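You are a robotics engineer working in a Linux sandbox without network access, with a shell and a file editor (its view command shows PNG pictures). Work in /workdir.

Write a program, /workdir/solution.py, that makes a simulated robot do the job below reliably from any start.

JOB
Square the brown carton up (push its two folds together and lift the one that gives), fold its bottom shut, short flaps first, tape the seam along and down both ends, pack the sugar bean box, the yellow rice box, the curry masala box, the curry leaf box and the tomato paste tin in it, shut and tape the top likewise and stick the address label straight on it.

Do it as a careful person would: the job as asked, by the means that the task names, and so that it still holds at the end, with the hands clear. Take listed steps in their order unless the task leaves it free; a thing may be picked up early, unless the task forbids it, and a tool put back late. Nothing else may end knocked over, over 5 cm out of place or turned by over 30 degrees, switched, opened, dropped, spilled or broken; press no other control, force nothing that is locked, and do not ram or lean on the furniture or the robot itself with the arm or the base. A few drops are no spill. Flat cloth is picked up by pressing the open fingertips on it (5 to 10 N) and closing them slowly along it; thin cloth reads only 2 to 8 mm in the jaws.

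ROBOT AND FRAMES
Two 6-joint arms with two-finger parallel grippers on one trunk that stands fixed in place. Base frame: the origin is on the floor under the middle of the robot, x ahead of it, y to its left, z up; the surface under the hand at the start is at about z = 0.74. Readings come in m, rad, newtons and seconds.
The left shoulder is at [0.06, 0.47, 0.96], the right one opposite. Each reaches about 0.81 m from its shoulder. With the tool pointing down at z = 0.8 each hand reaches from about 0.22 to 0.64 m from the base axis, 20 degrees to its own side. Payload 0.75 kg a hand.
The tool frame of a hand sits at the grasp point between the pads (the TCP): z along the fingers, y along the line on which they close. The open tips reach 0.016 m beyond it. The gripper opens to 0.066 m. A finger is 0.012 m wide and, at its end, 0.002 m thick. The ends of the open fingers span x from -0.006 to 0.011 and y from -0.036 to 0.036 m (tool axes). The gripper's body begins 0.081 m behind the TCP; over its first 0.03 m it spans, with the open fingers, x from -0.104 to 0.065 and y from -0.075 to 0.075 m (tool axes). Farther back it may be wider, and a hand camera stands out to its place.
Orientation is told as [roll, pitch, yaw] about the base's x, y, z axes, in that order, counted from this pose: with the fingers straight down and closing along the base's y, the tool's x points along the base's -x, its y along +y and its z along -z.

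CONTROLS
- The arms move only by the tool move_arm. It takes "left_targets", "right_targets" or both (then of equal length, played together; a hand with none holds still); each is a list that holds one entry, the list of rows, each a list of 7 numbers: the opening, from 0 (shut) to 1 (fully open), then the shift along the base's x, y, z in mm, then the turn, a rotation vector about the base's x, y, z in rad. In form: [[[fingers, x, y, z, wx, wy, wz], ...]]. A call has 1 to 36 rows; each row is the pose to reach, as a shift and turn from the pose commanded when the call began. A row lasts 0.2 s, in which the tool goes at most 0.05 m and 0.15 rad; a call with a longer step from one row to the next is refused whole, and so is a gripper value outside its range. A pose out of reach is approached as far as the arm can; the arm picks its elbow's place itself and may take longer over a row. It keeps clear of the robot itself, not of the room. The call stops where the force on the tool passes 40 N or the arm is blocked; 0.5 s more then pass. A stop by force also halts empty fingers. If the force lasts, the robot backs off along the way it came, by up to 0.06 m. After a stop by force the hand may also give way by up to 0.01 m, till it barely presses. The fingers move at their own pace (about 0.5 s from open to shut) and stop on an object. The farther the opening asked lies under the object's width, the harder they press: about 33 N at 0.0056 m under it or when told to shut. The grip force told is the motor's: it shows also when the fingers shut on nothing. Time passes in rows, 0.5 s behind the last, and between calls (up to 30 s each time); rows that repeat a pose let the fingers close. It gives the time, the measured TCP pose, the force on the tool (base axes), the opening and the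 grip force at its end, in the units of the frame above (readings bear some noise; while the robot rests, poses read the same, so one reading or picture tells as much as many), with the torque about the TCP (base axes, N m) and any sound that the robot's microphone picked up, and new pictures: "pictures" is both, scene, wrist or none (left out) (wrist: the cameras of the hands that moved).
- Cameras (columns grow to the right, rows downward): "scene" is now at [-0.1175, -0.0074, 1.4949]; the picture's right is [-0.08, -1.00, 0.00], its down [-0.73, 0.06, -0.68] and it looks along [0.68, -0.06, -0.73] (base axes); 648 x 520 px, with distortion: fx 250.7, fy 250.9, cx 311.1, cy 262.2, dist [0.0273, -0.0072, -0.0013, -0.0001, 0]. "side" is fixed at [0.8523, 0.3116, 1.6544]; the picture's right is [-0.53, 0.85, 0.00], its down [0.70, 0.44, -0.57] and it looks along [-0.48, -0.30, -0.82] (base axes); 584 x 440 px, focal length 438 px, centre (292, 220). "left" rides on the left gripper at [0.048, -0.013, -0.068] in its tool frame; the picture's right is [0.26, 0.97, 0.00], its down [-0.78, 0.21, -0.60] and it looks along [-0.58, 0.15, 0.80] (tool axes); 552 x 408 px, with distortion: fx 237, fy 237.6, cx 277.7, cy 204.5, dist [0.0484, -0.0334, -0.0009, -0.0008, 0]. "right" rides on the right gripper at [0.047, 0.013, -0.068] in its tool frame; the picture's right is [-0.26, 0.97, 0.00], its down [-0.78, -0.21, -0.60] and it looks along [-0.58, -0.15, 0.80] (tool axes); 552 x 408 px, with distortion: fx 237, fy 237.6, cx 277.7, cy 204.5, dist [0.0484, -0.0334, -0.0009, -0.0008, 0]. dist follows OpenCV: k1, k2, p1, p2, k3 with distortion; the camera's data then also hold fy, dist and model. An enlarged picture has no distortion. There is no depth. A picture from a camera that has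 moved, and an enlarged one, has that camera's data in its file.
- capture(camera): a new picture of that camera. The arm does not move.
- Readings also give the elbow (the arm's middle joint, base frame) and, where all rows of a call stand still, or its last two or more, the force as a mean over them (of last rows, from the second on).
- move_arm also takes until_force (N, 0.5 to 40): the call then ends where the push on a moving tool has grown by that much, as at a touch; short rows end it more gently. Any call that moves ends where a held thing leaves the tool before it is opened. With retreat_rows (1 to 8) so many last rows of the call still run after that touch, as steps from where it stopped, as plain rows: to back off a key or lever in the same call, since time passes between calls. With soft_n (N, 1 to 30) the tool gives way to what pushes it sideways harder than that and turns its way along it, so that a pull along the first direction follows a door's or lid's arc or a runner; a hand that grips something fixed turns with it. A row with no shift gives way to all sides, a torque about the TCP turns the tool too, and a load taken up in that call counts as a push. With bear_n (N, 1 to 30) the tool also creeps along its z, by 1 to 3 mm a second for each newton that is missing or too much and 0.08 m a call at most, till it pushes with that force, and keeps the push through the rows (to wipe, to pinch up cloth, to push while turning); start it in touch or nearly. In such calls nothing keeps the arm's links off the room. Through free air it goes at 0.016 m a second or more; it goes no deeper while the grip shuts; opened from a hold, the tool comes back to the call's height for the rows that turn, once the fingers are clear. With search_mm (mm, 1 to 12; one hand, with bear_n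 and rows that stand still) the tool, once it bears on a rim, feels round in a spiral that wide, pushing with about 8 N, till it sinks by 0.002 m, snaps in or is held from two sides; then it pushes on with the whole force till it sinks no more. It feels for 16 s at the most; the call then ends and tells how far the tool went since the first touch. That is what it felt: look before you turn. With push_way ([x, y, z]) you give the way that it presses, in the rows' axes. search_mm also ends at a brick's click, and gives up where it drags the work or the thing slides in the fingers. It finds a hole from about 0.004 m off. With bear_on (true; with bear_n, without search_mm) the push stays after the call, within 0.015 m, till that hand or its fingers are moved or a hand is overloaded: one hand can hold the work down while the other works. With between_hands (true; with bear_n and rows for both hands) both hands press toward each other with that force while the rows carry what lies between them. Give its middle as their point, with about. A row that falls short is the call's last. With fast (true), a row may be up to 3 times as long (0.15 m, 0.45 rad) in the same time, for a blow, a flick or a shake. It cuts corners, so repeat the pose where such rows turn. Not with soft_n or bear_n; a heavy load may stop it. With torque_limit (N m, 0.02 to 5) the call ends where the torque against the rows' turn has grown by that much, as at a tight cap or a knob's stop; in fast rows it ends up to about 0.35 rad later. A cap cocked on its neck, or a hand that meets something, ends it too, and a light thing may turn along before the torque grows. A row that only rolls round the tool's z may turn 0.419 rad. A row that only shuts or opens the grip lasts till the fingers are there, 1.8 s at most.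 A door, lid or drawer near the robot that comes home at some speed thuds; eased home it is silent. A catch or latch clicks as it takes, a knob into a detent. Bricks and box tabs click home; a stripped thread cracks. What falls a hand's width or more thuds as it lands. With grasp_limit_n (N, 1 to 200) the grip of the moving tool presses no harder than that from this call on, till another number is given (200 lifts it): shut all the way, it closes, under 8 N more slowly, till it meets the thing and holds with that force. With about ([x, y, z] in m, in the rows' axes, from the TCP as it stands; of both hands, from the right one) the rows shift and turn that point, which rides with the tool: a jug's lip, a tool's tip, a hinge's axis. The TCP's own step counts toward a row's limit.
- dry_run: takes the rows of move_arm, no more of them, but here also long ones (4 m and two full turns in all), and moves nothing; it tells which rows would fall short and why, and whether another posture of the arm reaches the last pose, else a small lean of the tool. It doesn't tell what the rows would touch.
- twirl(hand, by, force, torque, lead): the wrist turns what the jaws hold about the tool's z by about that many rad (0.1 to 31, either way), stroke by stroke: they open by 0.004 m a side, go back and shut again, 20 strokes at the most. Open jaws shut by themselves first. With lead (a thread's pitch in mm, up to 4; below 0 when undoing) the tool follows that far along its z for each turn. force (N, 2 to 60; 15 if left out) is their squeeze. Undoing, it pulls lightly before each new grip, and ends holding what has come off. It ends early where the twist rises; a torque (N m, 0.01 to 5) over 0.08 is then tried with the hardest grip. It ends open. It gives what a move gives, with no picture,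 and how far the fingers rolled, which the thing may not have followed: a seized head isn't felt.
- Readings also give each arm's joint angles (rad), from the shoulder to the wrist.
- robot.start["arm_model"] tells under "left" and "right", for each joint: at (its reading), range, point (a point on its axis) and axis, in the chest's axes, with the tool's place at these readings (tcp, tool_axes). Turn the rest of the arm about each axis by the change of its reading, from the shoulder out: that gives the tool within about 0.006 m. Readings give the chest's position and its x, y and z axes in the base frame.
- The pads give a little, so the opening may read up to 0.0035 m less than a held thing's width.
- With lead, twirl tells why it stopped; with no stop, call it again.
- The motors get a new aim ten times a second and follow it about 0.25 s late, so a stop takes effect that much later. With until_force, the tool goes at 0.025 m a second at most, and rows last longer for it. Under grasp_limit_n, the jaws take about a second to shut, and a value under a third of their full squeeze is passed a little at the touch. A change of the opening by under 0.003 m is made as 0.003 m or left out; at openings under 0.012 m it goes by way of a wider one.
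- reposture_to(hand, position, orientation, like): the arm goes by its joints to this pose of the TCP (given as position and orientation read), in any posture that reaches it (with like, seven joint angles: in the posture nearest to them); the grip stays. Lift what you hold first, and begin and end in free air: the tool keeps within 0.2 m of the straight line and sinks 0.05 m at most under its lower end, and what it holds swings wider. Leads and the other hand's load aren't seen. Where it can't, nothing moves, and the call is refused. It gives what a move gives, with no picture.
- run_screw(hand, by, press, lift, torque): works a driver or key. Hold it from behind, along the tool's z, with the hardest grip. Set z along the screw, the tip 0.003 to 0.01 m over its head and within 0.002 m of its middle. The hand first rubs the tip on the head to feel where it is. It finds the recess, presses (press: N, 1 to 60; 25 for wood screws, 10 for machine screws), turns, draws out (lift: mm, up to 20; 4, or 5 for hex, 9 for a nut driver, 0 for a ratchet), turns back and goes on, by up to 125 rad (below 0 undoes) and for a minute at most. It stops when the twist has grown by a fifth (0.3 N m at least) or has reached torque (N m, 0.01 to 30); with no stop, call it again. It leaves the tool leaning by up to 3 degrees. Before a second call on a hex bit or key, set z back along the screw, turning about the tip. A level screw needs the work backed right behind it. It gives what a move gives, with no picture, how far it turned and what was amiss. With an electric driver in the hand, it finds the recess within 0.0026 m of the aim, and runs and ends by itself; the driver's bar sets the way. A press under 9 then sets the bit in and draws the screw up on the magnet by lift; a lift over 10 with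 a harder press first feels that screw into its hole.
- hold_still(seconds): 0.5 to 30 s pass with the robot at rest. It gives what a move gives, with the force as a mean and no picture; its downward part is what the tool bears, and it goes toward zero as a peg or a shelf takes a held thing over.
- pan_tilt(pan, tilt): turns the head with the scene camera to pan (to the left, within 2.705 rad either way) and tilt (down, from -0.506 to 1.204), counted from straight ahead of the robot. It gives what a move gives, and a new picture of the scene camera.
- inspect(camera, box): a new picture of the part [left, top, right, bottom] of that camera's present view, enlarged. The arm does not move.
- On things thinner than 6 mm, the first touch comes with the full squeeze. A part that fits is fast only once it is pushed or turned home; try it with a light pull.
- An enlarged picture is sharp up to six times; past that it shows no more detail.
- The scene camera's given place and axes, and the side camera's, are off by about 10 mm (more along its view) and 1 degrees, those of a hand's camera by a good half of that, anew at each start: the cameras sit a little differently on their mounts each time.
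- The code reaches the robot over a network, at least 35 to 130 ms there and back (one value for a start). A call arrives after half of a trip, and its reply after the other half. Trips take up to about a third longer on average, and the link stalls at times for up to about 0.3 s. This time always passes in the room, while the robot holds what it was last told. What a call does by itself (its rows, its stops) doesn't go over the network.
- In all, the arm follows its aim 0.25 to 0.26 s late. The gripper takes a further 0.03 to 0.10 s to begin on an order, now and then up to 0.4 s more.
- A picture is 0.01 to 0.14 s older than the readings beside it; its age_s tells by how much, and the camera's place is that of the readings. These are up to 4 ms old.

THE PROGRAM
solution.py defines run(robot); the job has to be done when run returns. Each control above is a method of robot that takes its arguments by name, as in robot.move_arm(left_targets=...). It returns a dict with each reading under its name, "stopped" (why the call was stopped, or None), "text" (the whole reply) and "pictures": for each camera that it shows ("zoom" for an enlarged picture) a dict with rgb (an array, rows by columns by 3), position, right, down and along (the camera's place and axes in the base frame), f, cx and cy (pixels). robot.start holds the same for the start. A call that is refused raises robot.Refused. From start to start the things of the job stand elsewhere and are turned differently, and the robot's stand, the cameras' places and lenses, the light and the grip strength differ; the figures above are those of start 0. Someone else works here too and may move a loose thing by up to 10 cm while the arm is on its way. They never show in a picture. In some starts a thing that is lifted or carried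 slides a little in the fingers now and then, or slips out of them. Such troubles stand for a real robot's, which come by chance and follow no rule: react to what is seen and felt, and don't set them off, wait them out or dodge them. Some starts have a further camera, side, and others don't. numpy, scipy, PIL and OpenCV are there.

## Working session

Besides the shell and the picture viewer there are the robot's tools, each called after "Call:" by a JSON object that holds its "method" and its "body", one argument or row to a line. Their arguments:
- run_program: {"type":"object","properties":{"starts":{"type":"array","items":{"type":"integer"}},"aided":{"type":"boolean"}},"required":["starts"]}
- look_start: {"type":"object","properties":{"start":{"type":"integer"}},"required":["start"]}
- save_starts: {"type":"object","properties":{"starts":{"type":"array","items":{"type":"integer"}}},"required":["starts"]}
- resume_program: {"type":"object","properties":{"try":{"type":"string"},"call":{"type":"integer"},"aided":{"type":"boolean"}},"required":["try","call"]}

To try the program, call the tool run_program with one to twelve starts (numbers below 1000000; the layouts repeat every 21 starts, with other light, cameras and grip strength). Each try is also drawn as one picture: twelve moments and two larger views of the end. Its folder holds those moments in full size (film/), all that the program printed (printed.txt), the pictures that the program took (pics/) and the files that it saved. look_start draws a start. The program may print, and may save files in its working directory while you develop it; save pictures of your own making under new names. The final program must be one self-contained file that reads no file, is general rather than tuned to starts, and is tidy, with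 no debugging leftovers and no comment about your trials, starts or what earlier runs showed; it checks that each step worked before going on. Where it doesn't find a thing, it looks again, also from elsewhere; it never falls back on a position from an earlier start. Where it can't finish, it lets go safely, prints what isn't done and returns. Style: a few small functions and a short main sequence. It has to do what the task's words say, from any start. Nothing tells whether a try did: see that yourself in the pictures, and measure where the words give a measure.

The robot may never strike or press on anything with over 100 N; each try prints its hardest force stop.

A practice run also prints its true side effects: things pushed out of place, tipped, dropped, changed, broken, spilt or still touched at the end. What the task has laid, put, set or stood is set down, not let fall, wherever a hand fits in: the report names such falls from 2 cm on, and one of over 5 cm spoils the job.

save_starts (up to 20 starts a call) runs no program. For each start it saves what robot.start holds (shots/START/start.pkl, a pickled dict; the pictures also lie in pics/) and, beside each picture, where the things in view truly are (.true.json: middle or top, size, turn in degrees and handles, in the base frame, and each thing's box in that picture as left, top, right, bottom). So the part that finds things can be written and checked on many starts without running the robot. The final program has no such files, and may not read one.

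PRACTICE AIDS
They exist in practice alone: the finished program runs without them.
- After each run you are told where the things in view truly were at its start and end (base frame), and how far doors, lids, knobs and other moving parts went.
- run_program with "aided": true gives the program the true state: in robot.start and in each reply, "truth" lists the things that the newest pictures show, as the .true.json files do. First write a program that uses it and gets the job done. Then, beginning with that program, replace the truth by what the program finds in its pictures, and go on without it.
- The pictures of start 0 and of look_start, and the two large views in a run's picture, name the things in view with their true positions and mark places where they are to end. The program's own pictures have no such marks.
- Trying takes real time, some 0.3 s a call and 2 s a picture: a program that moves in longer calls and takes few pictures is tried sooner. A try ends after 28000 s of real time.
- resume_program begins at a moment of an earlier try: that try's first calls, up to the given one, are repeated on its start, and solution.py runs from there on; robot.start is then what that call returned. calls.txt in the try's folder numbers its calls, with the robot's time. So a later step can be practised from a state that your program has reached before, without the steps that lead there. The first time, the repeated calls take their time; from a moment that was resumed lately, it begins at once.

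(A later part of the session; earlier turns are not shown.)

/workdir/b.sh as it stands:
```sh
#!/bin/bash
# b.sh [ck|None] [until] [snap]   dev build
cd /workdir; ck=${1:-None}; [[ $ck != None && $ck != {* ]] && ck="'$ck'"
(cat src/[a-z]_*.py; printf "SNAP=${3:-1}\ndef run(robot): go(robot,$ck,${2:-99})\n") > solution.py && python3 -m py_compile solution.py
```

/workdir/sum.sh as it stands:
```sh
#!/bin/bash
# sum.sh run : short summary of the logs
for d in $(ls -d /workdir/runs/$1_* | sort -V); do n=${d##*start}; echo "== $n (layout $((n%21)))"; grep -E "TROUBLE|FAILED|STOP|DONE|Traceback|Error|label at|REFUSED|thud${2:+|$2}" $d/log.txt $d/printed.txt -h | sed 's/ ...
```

View /workdir/tmp/m.png

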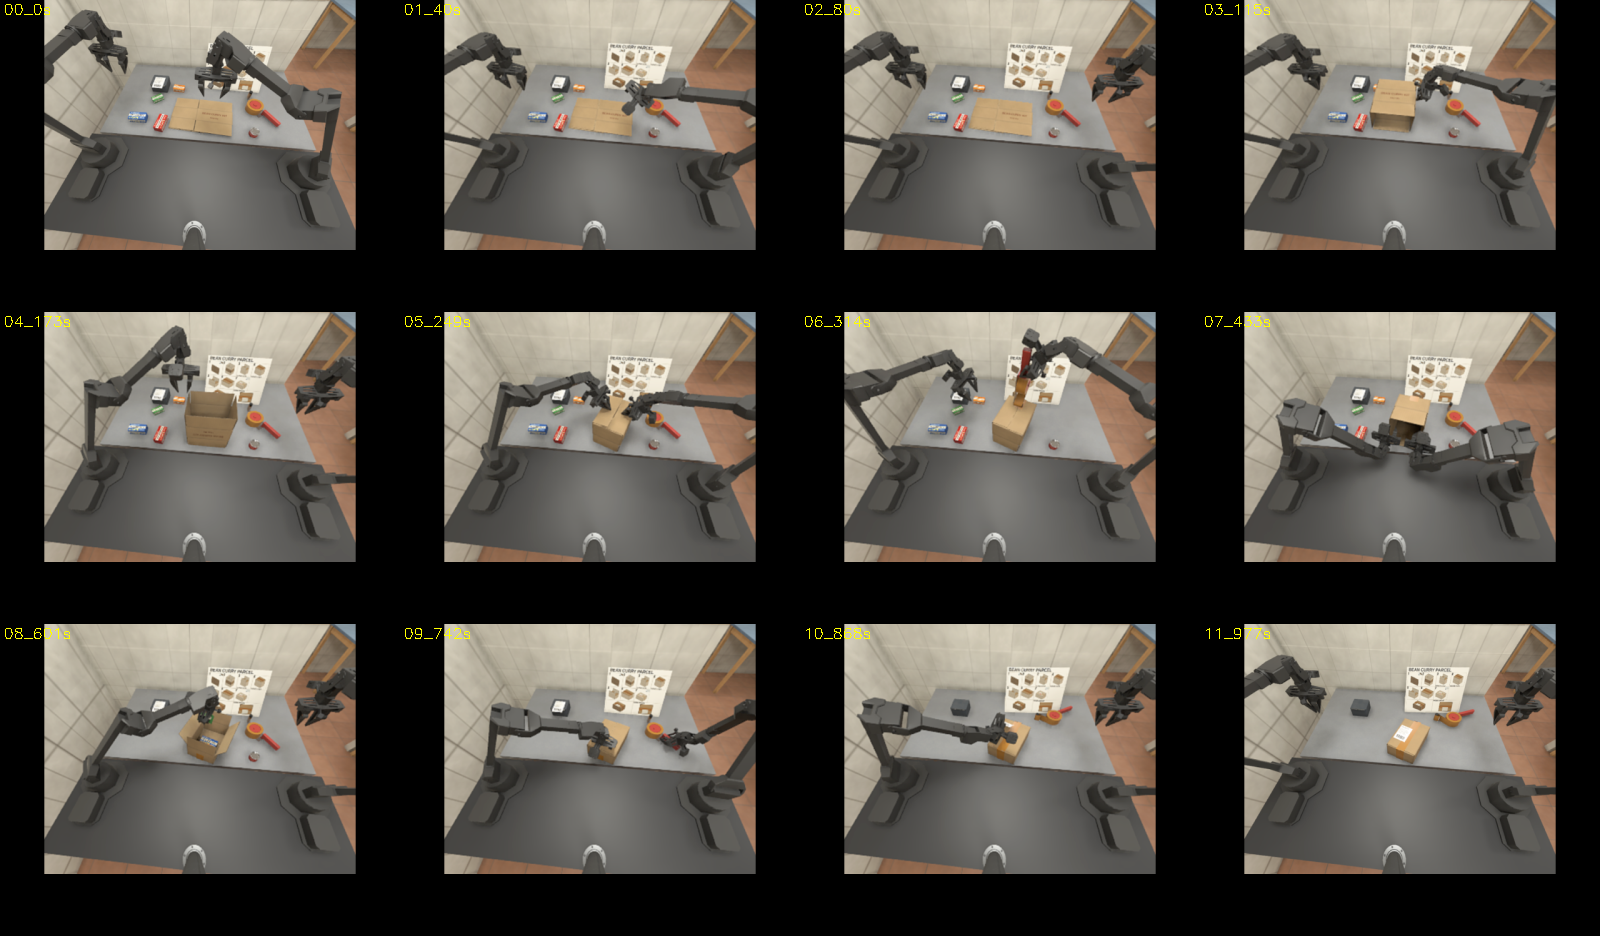

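```bash
cd /workdir && ./b.sh None 99 0 && echo built; python3 mont.py 095_start102 '522_zoom,535_zoom,539_zoom,564_zoom,584_zoom,597_zoom,601_zoom,625_zoom' 4 400; cp tmp/m.png tmp/m1.png; python3 mont.py 095_start105 '550_zoom,563_zoom,566_zoom,593_zoom,613_zoom,626_zoom,630_zoom,656_zoom' 4 400; python3 -c "
import cv2,numpy as np
cv2.imwrite('tmp/m.png',np.vstack([cv2.imread('tmp/m1.png'),cv2.imread('tmp/m.png')]))"
```

```text
built
/workdir/runs/095_start102 8
/workdir/runs/095_start105 8
```

View /workdir/tmp/m.png

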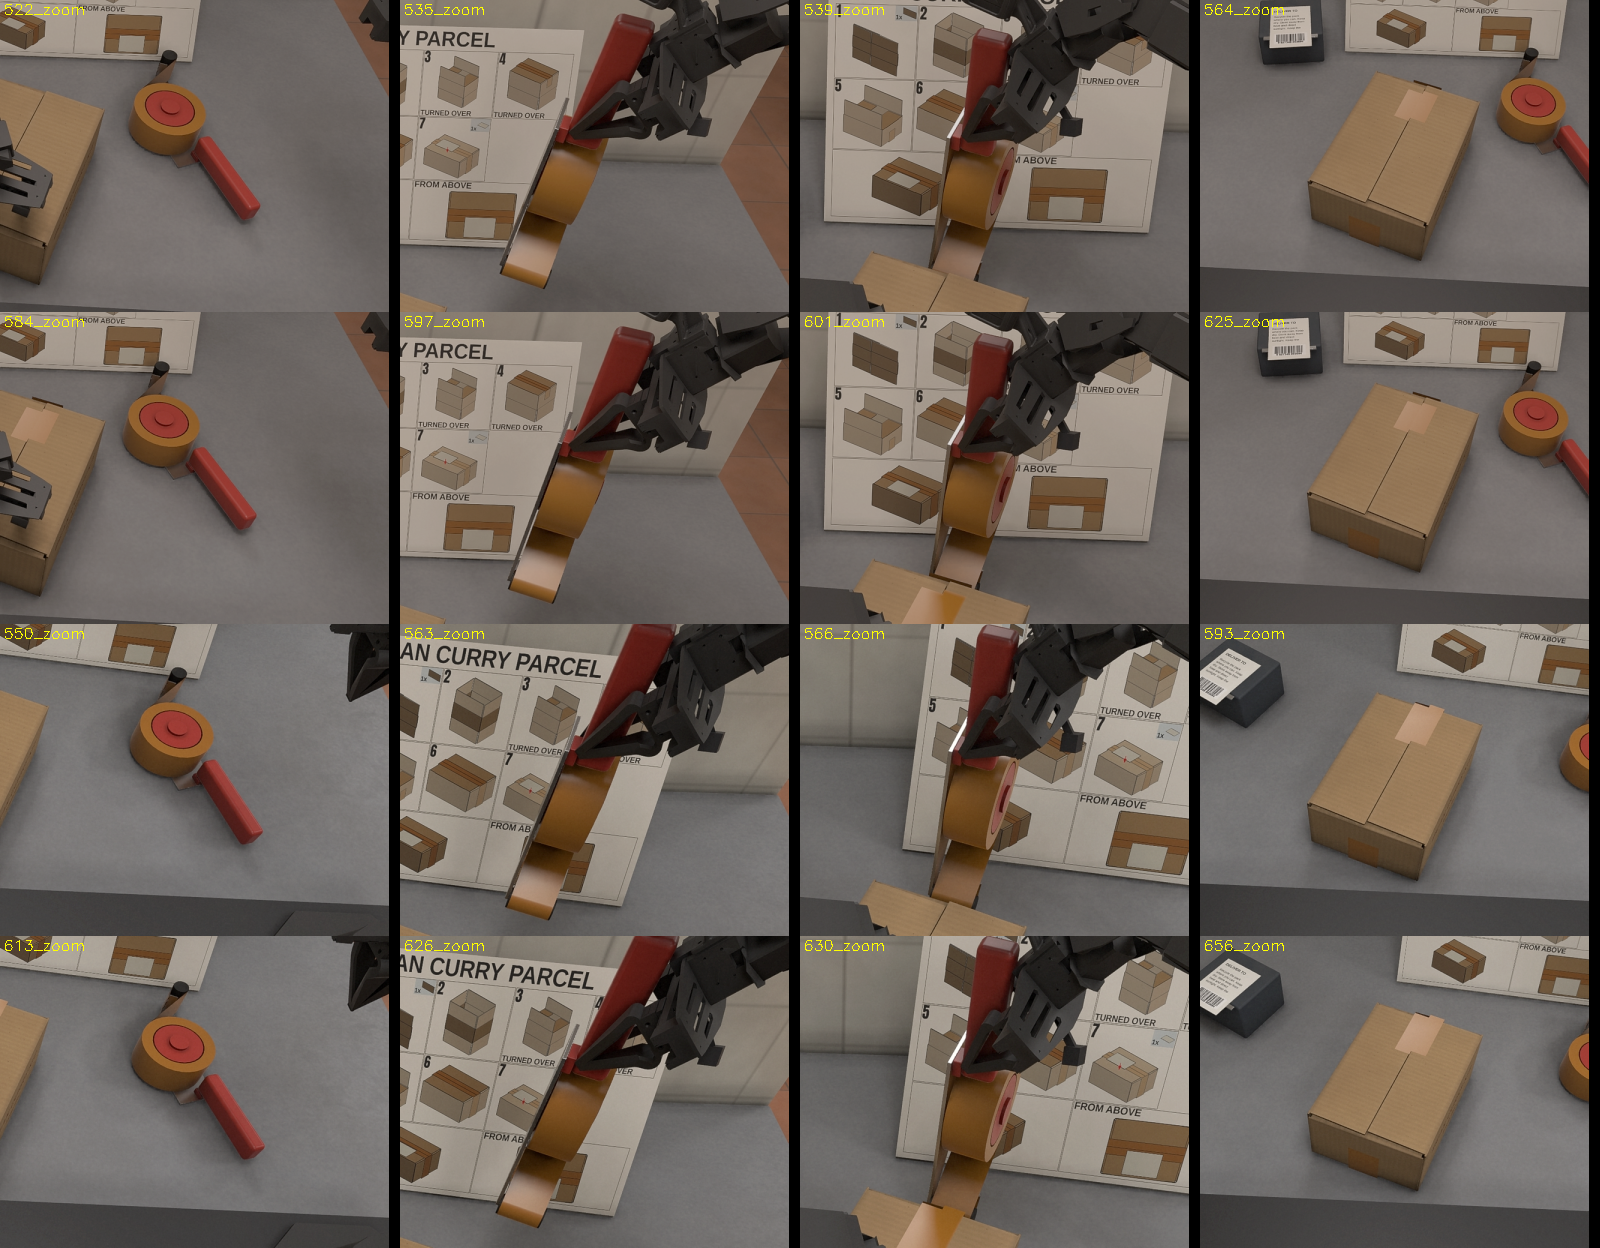

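Call:
{"method": "run_program", "body": {
  "starts": [102,105,103],
  "aided": true
}}

```text
start 102: the program ran to its end; ended at 970 s after 556 calls; force stops 1, the hardest at 40 N; side effects: none; picture: runs/096_start102/film.png
truly, at the start (base frame, m): brown carton middle [0.44, 0.067, 0.742], turned -79.0 degrees; sugar bean box middle [0.268, 0.264, 0.761], turned -16.0 degrees; brown carton inside top [0.396, 0.059, 0.828], turned -79.0 degrees; yellow rice box middle [0.428, 0.407, 0.761], turned -84.0 degrees; curry masala box middle [0.433, 0.28, 0.755], turned -14.0 degrees; curry leaf box middle [0.323, 0.384, 0.754], turned 66.0 degrees; tomato paste tin middle [0.246, -0.311, 0.759], turned -86.0 degrees; address label middle [0.666, 0.172, 0.815], turned -82.0 degrees; brown carton back bottom flap middle [0.381, -0.118, 0.752], turned to 0.0 degrees (shut 90.0, open 0.0); brown carton back wall middle [0.473, -0.099, 0.752], turned to 178.0 degrees (shut 90.0, open 0.0); brown carton front bottom flap middle [0.348, 0.049, 0.742], turned to 0.0 degrees (shut 90.0, open 0.0); brown carton left bottom flap middle [0.345, 0.084, 0.749], turned to 0.0 degrees (shut 90.0, open 0.0); brown carton left wall middle [0.433, 0.102, 0.749], turned to 2.0 degrees (shut 90.0, open 0.0); brown carton back top flap middle [0.565, -0.081, 0.752], turned to 0.0 degrees (shut 90.0, open 0.0); brown carton front top flap middle [0.532, 0.086, 0.742], turned to 0.0 degrees (shut 90.0, open 0.0); brown carton left top flap middle [0.521, 0.119, 0.749], turned to 0.0 degrees (shut 90.0, open 0.0)
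truly, at the end (base frame, m): brown carton middle [0.36, -0.111, 0.792], turned 159.0 degrees; sugar bean box middle [0.322, -0.007, 0.768], turned -110.0 degrees; brown carton inside top [0.391, -0.03, 0.748], turned 159.0 degrees; yellow rice box middle [0.391, -0.033, 0.764], turned -110.0 degrees; curry masala box middle [0.316, -0.005, 0.804], turned -109.0 degrees; curry leaf box middle [0.393, -0.002, 0.799], turned -110.0 degrees; tomato paste tin middle [0.366, -0.069, 0.804], turned -17.0 degrees; address label middle [0.4, 0.01, 0.845], turned -111.0 degrees; red tape gun middle [0.494, -0.283, 0.769], turned 22.0 degrees; brown carton front top flap middle [0.376, -0.07, 0.843], turned to 90.0 degrees (shut 90.0, open 0.0); brown carton left top flap middle [0.461, -0.058, 0.839], turned to 90.4 degrees (shut 90.0, open 0.0)
truly, parts that move: brown carton back bottom flap turns from 90 (shut) to 0 (open) degrees: 0 at the start, -1.5 to 90.3 on the way, 90 at the end; brown carton back wall turns from 90 (shut) to 0 (open) degrees: 178 at the start, 45 to 178 on the way, 92.2 at the end; brown carton front bottom flap turns from 90 (shut) to 0 (open) degrees: 0 at the start, -0.9 to 90.1 on the way, 90 at the end; brown carton left bottom flap turns from 90 (shut) to 0 (open) degrees: 0 at the start, -4 to 149.4 on the way, 89.7 at the end; brown carton left wall turns from 90 (shut) to 0 (open) degrees: 2 at the start, 2 to 135 on the way, 87.8 at the end; brown carton back top flap turns from 90 (shut) to 0 (open) degrees: 0 at the start, -61.3 to 90.3 on the way, 90.3 at the end; brown carton front top flap turns from 90 (shut) to 0 (open) degrees: 0 at the start, -63.3 to 90.3 on the way, 90 at the end; brown carton left top flap turns from 90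 (shut) to 0 (open) degrees: 0 at the start, 0 to 150.5 on the way, 90.4 at the end

start 105: the program ran to its end; ended at 1033 s after 607 calls; force stops 0; side effects: none; picture: runs/096_start105/film.png
truly, at the start (base frame, m): brown carton middle [0.35, -0.03, 0.742], turned -81.0 degrees; sugar bean box middle [0.329, 0.158, 0.761], turned 20.0 degrees; brown carton inside top [0.306, -0.037, 0.828], turned -81.0 degrees; yellow rice box middle [0.282, 0.334, 0.761], turned -127.0 degrees; curry masala box middle [0.521, 0.071, 0.755], turned 15.0 degrees; curry leaf box middle [0.45, 0.199, 0.754], turned -3.0 degrees; tomato paste tin middle [0.252, -0.398, 0.759], turned -117.0 degrees; address label middle [0.581, 0.265, 0.815], turned -123.0 degrees; label feeder middle [0.603, 0.251, 0.777], turned -123.0 degrees; brown carton left top flap middle [0.433, 0.02, 0.749], turned to 0.0 degrees (shut 90.0, open 0.0); brown carton left wall middle [0.344, 0.005, 0.749], turned to 2.0 degrees (shut 90.0, open 0.0); brown carton left bottom flap middle [0.255, -0.01, 0.749], turned to 0.0 degrees (shut 90.0, open 0.0); brown carton front bottom flap middle [0.257, -0.045, 0.742], turned to 0.0 degrees (shut 90.0, open 0.0); brown carton front top flap middle [0.442, -0.014, 0.742], turned to 0.0 degrees (shut 90.0, open 0.0); brown carton back bottom flap middle [0.285, -0.213, 0.752], turned to 0.0 degrees (shut 90.0, open 0.0); brown carton back wall middle [0.378, -0.197, 0.752], turned to 178.0 degrees (shut 90.0, open 0.0)
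truly, at the end (base frame, m): brown carton middle [0.352, -0.117, 0.792], turned 159.0 degrees; sugar bean box middle [0.318, -0.008, 0.768], turned 70.0 degrees; yellow rice box middle [0.385, -0.04, 0.764], turned -111.0 degrees; curry masala box middle [0.311, -0.012, 0.804], turned -110.0 degrees; curry leaf box middle [0.383, -0.01, 0.799], turned 68.0 degrees; tomato paste tin middle [0.357, -0.078, 0.804], turned -47.0 degrees; address label middle [0.391, 0.005, 0.845], turned -111.0 degrees; red tape gun middle [0.444, -0.386, 0.769], turned 18.0 degrees; brown carton front top flap middle [0.368, -0.077, 0.843], turned to 90.1 degrees (shut 90.0, open 0.0); label feeder middle [0.603, 0.251, 0.777], turned -123.0 degrees; brown carton left top flap middle [0.453, -0.065, 0.839], turned to 90.0 degrees (shut 90.0, open 0.0)
truly, parts that move: brown carton left top flap turns from 90 (shut) to 0 (open) degrees: 0 at the start, 0 to 148.1 on the way, 90 at the end; brown carton left wall turns from 90 (shut) to 0 (open) degrees: 2 at the start, 2 to 135 on the way, 87.8 at the end; brown carton left bottom flap turns from 90 (shut) to 0 (open) degrees: 0 at the start, -0.9 to 147.1 on the way, 89.7 at the end; brown carton front bottom flap turns from 90 (shut) to 0 (open) degrees: 0 at the start, -0.6 to 90.3 on the way, 90 at the end; brown carton front top flap turns from 90 (shut) to 0 (open) degrees: 0 at the start, -64.3 to 90.3 on the way, 90.1 at the end; brown carton back bottom flap turns from 90 (shut) to 0 (open) degrees: 0 at the start, -1.4 to 90.3 on the way, 90 at the end; brown carton back wall turns from 90 (shut) to 0 (open) degrees: 178 at the start, 45 to 178 on the way, 92.2 at the end; brown carton back top flap turns from 90 (shut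) to 0 (open) degrees: 0 at the start, -63.8 to 90.3 on the way, 90.3 at the end

start 103: the program ran to its end; ended at 1103 s after 641 calls; force stops 0; side effects: none; picture: runs/096_start103/film.png
truly, at the start (base frame, m): brown carton middle [0.432, 0.092, 0.742], turned -94.0 degrees; sugar bean box middle [0.329, 0.267, 0.761], turned -9.0 degrees; brown carton inside top [0.387, 0.095, 0.828], turned -94.0 degrees; yellow rice box middle [0.358, 0.428, 0.761], turned -88.0 degrees; curry masala box middle [0.663, 0.2, 0.755], turned 85.0 degrees; curry leaf box middle [0.545, 0.343, 0.754], turned 129.0 degrees; tomato paste tin middle [0.309, -0.321, 0.759], turned -118.0 degrees; address label middle [0.646, 0.345, 0.815], turned -92.0 degrees; brown carton back bottom flap middle [0.326, -0.071, 0.752], turned to 0.0 degrees (shut 90.0, open 0.0); brown carton back wall middle [0.42, -0.077, 0.752], turned to 178.0 degrees (shut 90.0, open 0.0); brown carton front bottom flap middle [0.338, 0.098, 0.742], turned to 0.0 degrees (shut 90.0, open 0.0); brown carton left bottom flap middle [0.344, 0.133, 0.749], turned to 0.0 degrees (shut 90.0, open 0.0); brown carton left wall middle [0.434, 0.127, 0.749], turned to 2.0 degrees (shut 90.0, open 0.0); brown carton back top flap middle [0.514, -0.084, 0.752], turned to 0.0 degrees (shut 90.0, open 0.0); label feeder middle [0.672, 0.344, 0.777], turned -92.0 degrees; brown carton front top flap middle [0.525, 0.086, 0.742], turned to 0.0 degrees (shut 90.0, open 0.0)
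truly, at the end (base frame, m): brown carton middle [0.363, -0.12, 0.792], turned 158.0 degrees; sugar bean box middle [0.325, -0.014, 0.768], turned -108.0 degrees; brown carton inside top [0.395, -0.039, 0.748], turned 158.0 degrees; yellow rice box middle [0.394, -0.044, 0.764], turned -111.0 degrees; curry masala box middle [0.327, -0.018, 0.804], turned -111.0 degrees; curry leaf box middle [0.399, -0.012, 0.799], turned 68.0 degrees; tomato paste tin middle [0.37, -0.077, 0.804], turned -48.0 degrees; address label middle [0.405, 0.003, 0.845], turned -112.0 degrees; red tape gun middle [0.489, -0.374, 0.769], turned 35.0 degrees; brown carton front top flap middle [0.379, -0.079, 0.843], turned to 90.1 degrees (shut 90.0, open 0.0); brown carton left top flap middle [0.465, -0.069, 0.839], turned to 90.0 degrees (shut 90.0, open 0.0); label feeder middle [0.672, 0.344, 0.777], turned -92.0 degrees
truly, parts that move: brown carton back bottom flap turns from 90 (shut) to 0 (open) degrees: 0 at the start, -1.5 to 90.4 on the way, 90 at the end; brown carton back wall turns from 90 (shut) to 0 (open) degrees: 178 at the start, 45 to 178 on the way, 92.1 at the end; brown carton front bottom flap turns from 90 (shut) to 0 (open) degrees: 0 at the start, -1.4 to 90.3 on the way, 90 at the end; brown carton left bottom flap turns from 90 (shut) to 0 (open) degrees: 0 at the start, -0.5 to 151.4 on the way, 89.7 at the end; brown carton left wall turns from 90 (shut) to 0 (open) degrees: 2 at the start, 2 to 135 on the way, 87.9 at the end; brown carton back top flap turns from 90 (shut) to 0 (open) degrees: 0 at the start, -62.5 to 90.3 on the way, 90.3 at the end; brown carton front top flap turns from 90 (shut) to 0 (open) degrees: 0 at the start, -64.3 to 90.3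 on the way, 90.1 at the end; brown carton left top flap turns from 90 (shut) to 0 (open) degrees: 0 at the start, 0 to 147.9 on the way, 90 at the end
```

```bash
cd /workdir && ./sum.sh 096; for n in 102 105; do echo == $n; awk '/checkpoint.*shutting the top/{f=1} f' runs/096_start$n/log.txt | grep -v slack | sed -n '2,22p' | cut -c1-130; done; for n in 102 105; do echo == $n; awk '{printf "%s:%.1f%s ", $1, $2-t, ($4=="move_arm"?"":substr($4,1,3)); t=$2}' runs/095_start$n/calls.txt | tr ' ' '\n' | tail -$((n==102?160:165)) | head -125 | tr '\n' ' '; echo; done
```

```text
== 102 (layout 18)
[265]  STOP stopped in row 3 (right hand): the force on the tool passed its limit at 40 N 
label at (array([-0.0008,  0.0397]), np.float64(-0.1)) 1.0
DONE
== 103 (layout 19)
[243] TROUBLE the tape does not run down both ends tape_shut:1718 check_tape:1685
[402] TROUBLE the yellow rice box was not where it had been seen put_in:2019 pick:1958
label at (array([-0.0006,  0.0424]), np.float64(-0.1)) 1.0
DONE
== 105 (layout 0)
[184] TROUBLE the fingers did not get to what they were to grip turn_endwise:1283 carry_by_flaps:1253 pinch:438
label at (array([0.0002, 0.0407]), np.float64(0.0)) 1.0
DONE
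== 102
held [-1.  0. -0.] 0.86
[449]  fbf=90 ftf=90 kbf=90 ktf=90 kw=92 rbf=90 rtf=90 rw=88 ([0.359, -0.111, 0.792], 159.0, 90)
gun lies [ 0.4113 -0.3333  0.3486] 1 home [ 0.4081 -0.3408  0.3826]
gun at hand [ 0.4113 -0.3333  0.3486] [ 0.4112 -0.3331  0.3457] 1.0
[455] gun [[0.49, -0.287, 0.769], 20.0, 0]
[459] pinch r p[ 0.451 -0.319  0.765] dp[2 1 2] dR[ 0.3 -0.3 -0.3] f[-3 -1 -1] w0.0221 q[ 0.4  0.5  2.4 -3.   0.5 -0.1]
gun [-2.6  0.3  0.7] [-0.2 -2.9  0. ] 0.43
gun [ 2.4  0.1 -1. ] [0.2 0.8 0.1] 0.79
  468 (-0.016, -0.04, 3.0) [ 1. -1. -8.] [-8. 10. -3.]  [0.7 0.2 0.2]
  469 (0.016, -0.04, 3.0, 0.004) [-14.  -2.  -6.] [-10.  10.  -2.] r [ 0.6 -1.6  0.7]
  470 (0.016, -0.04, 3.0, 0.004) [-9. -2. -6.] [-12.  10.  -4.]  [ 0.5 -1.9  0.8]
  471 (0.016, -0.012, 3.0, 0.004) [-9. -3. -6.] [-5.  1. -9.] r [ 0.7 -2.1  1.1]
  472 (0.021, 0.001, 5.0) [-12.  -4.  -2.] [-8.  7. -2.]  [ 0.4 -1.2  0.5]
  473 (0.026, 0.007, 8.0) [-10.  -2.  -0.] [-9.  8.  0.] r [ 0.1 -1.4  0.5]
  474 (0.026, 0.012, 8.0) [ 2. -1. -0.] [-1.  0. -8.]  [ 0.3 -0.   0.2]
  475 (0.037, -0.011, 10.0, -0.006, 3.3) [-5.  6. 20.] [-5.  6. 16.] r [-2.8 -1.2  0.2]
  477 (0.08, -0.011, 10.0, -0.006, 3.3) [-7.  1. 20.] [-3.  4.  6.] r [-2.2 -1.5  0.3]
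  482 (0.08, -0.011, 10.0, -0.006, 3.3) [-5.  0. 20.] [-1.  3.  3.]  [-2.2 -1.2  0.1]
  483 (0.16, -0.011, 15.0, -0.006, 3.3) [-6.  2. 20.] [-2.  6.  7.] rr [-2.3 -1.2  0.6]
  484 (0.24, -0.011, 25.0, -0.006, 2.5) [-7. -2. 14.] [-3. -7.  1.] rr [-0.7 -1.3  0.9]
  487 (0.256, -0.002, 25.0) [ 2. -0.  3.] [ 2.  6. -4.]  [-0.2  0.   0. ]
== 105
held [-0.4  0.7 -0.1] 0.77
[504]  fbf=90 ftf=90 kbf=90 ktf=90 kw=92 ltf=90 rbf=90 rtf=90 rw=88 ([0.351, -0.117, 0.792], 159.0, 90)
gun lies [ 0.3657 -0.4262  0.3265] 1 home [ 0.3663 -0.4281  0.3353]
gun at hand [ 0.3657 -0.4262  0.3265] [ 0.3661 -0.4263  0.3277] 0.94
[510] gun [[0.436, -0.387, 0.769], 19.0, 0]
[512] pinch r p[ 0.405 -0.413  0.763] dp[2 0 0] dR[-0.1 -0.4  0.3] f[-2  1  5] w0.0218 q[ 0.   0.4  2.6 -0.4 -0.7 -3. ]
gun [2.9 0.6 1.9] [-0. -3. -0.] 0.39
gun [ 1.  -0.3 -1.7] [ 0.1  1.2 -0.1] 0.87
  520 (-0.016, -0.04, 3.0) [-1.  2.  2.] [-8. 10. -2.]  [-0.2 -0.3 -0.2]
  521 (0.016, -0.04, 3.0, 0.004) [-21.   2.   3.] [-12.  10.  -3.] r [-0.4 -2.6  0.6]
  522 (0.016, -0.012, 3.0, 0.004) [-20.  -0.   3.] [-4. -1. -8.] r [-0.  -2.6  0.7]
  523 (0.01, 0.001, 5.0) [-6.  1.  7.] [-8.  9. -1.]  [-0.6 -0.7  0.3]
  524 (0.015, 0.007, 8.0) [1. 2. 2.] [-7. 10. -2.]  [-0.5  0.1 -0.3]
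  525 (0.026, -0.011, 10.0, -0.006, 3.3) [-11.   6.  19.] [-5.  5. 16.] r [-2.7 -1.5 -0. ]
  527 (0.08, -0.011, 10.0, -0.006, 3.3) [-8.  4. 19.] [-3.  7.  4.] rr [-2.5 -1.3  0.2]
  532 (0.08, -0.011, 10.0, -0.006, 3.3) [-6.  3. 19.] [-3.  5.  2.]  [-2.5 -1.2  0.2]
  533 (0.16, -0.011, 15.0, -0.006, 3.3) [-4.  4. 19.] [-1.  8.  4.] rr [-2.6 -0.8  0.2]
  534 (0.24, -0.011, 25.0, -0.006, 2.5) [-9.  2. 16.] [-2. -5.  4.] rrr [-1.5 -1.5  1.2]
  537 (0.256, -0.002, 25.0) [3. 3. 6.] [ 1.  7. -2.]  [-1.1  0.6 -0.3]
  538 (0.27, -0.004, 30.0) [-0.  1. -2.] [-2. -9. -6.]  [-0.   0.3 -0.2]
  539 (0.274, -0.008, 45.0) [ 2. -0. -2.] [-5. -7. -5.]  [-0.1  0.2 -0.3]
== 102
468:2.2rep 469:0.0ins 470:0.2ins 471:1.3 472:2.8rep 473:1.7rep 474:1.4 475:0.0ins 476:0.9 477:1.0 478:0.9 479:1.8 480:1.6 481:3.8 482:4.1 483:0.1ins 484:2.6 485:1.0 486:1.0 487:0.1ins 488:1.4 489:1.8 490:0.9 491:1.6 492:1.4 493:1.4 494:1.0 495:0.8 496:1.6 497:0.8 498:2.0 499:0.8 500:1.8 501:2.6rep 502:2.0 503:4.1 504:3.7 505:1.4 506:1.2 507:0.8 508:1.8 509:1.4 510:3.1rep 511:0.1ins 512:1.8 513:2.7 514:1.0 515:1.2 516:3.6 517:0.8 518:3.5 519:0.8 520:8.5hol 521:2.4 522:1.9rep 523:2.3rep 524:0.1ins 525:1.8 526:2.6rep 527:0.7 528:2.6 529:0.1ins 530:0.2ins 531:1.2 532:2.9rep 533:1.7rep 534:1.4 535:0.0ins 536:0.9 537:0.9 538:1.0 539:2.0 540:1.6 541:3.8 542:4.0 543:0.1ins 544:2.8 545:1.0 546:1.2 547:0.0ins 548:1.5 549:1.8 550:1.0 551:1.5 552:1.2 553:1.4 554:1.6 555:2.0 556:0.7 557:1.8 558:2.8rep 559:2.0 560:4.0 561:3.9 562:1.3 563:1.0 564:1.2 565:1.2 566:0.8 567:2.2 568:1.4 569:3.1rep 570:0.0ins 571:1.8 572:2.6 573:1.0 574:1.2 575:3.6 576:0.9 577:3.4 578:0.7 579:8.6hol 580:2.4 581:1.8rep 582:2.4rep 583:0.1ins 584:1.8 585:2.6rep 586:0.8 587:2.6 588:0.1ins 589:0.1ins 590:1.3 591:2.8rep 592:1.8rep 
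== 105
494:1.6 495:2.1rep 496:0.1ins 497:0.2ins 498:1.2 499:2.9rep 500:1.8rep 501:1.4 502:0.1ins 503:0.9 504:0.9 505:1.0 506:1.8 507:1.6 508:3.4 509:4.1 510:0.1ins 511:2.6 512:1.0 513:0.1ins 514:1.4 515:1.8 516:1.0 517:1.6 518:1.2 519:1.4 520:1.0 521:1.0 522:1.0 523:1.8 524:2.2 525:0.8 526:1.8 527:2.6rep 528:2.0 529:4.0 530:3.6 531:1.4 532:0.9 533:1.0 534:1.2 535:0.8 536:1.4 537:1.4 538:3.2rep 539:0.1ins 540:1.9 541:2.8 542:1.0 543:1.2 544:3.6 545:0.8 546:3.4 547:0.8 548:8.6hol 549:2.4 550:1.8rep 551:2.4rep 552:0.0ins 553:2.7 554:2.6rep 555:0.8 556:2.6 557:0.0ins 558:0.2ins 559:1.3 560:2.8rep 561:1.9rep 562:1.4 563:0.1ins 564:0.8 565:1.0 566:1.1 567:1.8 568:1.6 569:3.4 570:4.0 571:0.0ins 572:2.7 573:1.0 574:0.9 575:0.1ins 576:1.5 577:1.7 578:1.0 579:1.6 580:1.3 581:1.3 582:1.1 583:1.0 584:1.0 585:1.8 586:2.2 587:0.9 588:1.8 589:2.6rep 590:2.0 591:4.2 592:3.6 593:1.4 594:1.0 595:1.0 596:1.9 597:1.2 598:1.4 599:3.2rep 600:0.1ins 601:1.9 602:2.7 603:1.0 604:1.1 605:3.7 606:0.7 607:3.4 608:0.8 609:8.6hol 610:2.4 611:1.8rep 612:2.4rep 613:0.1ins 614:2.8 615:2.6rep 616:0.8 617:2.6 618:0.1ins 
```

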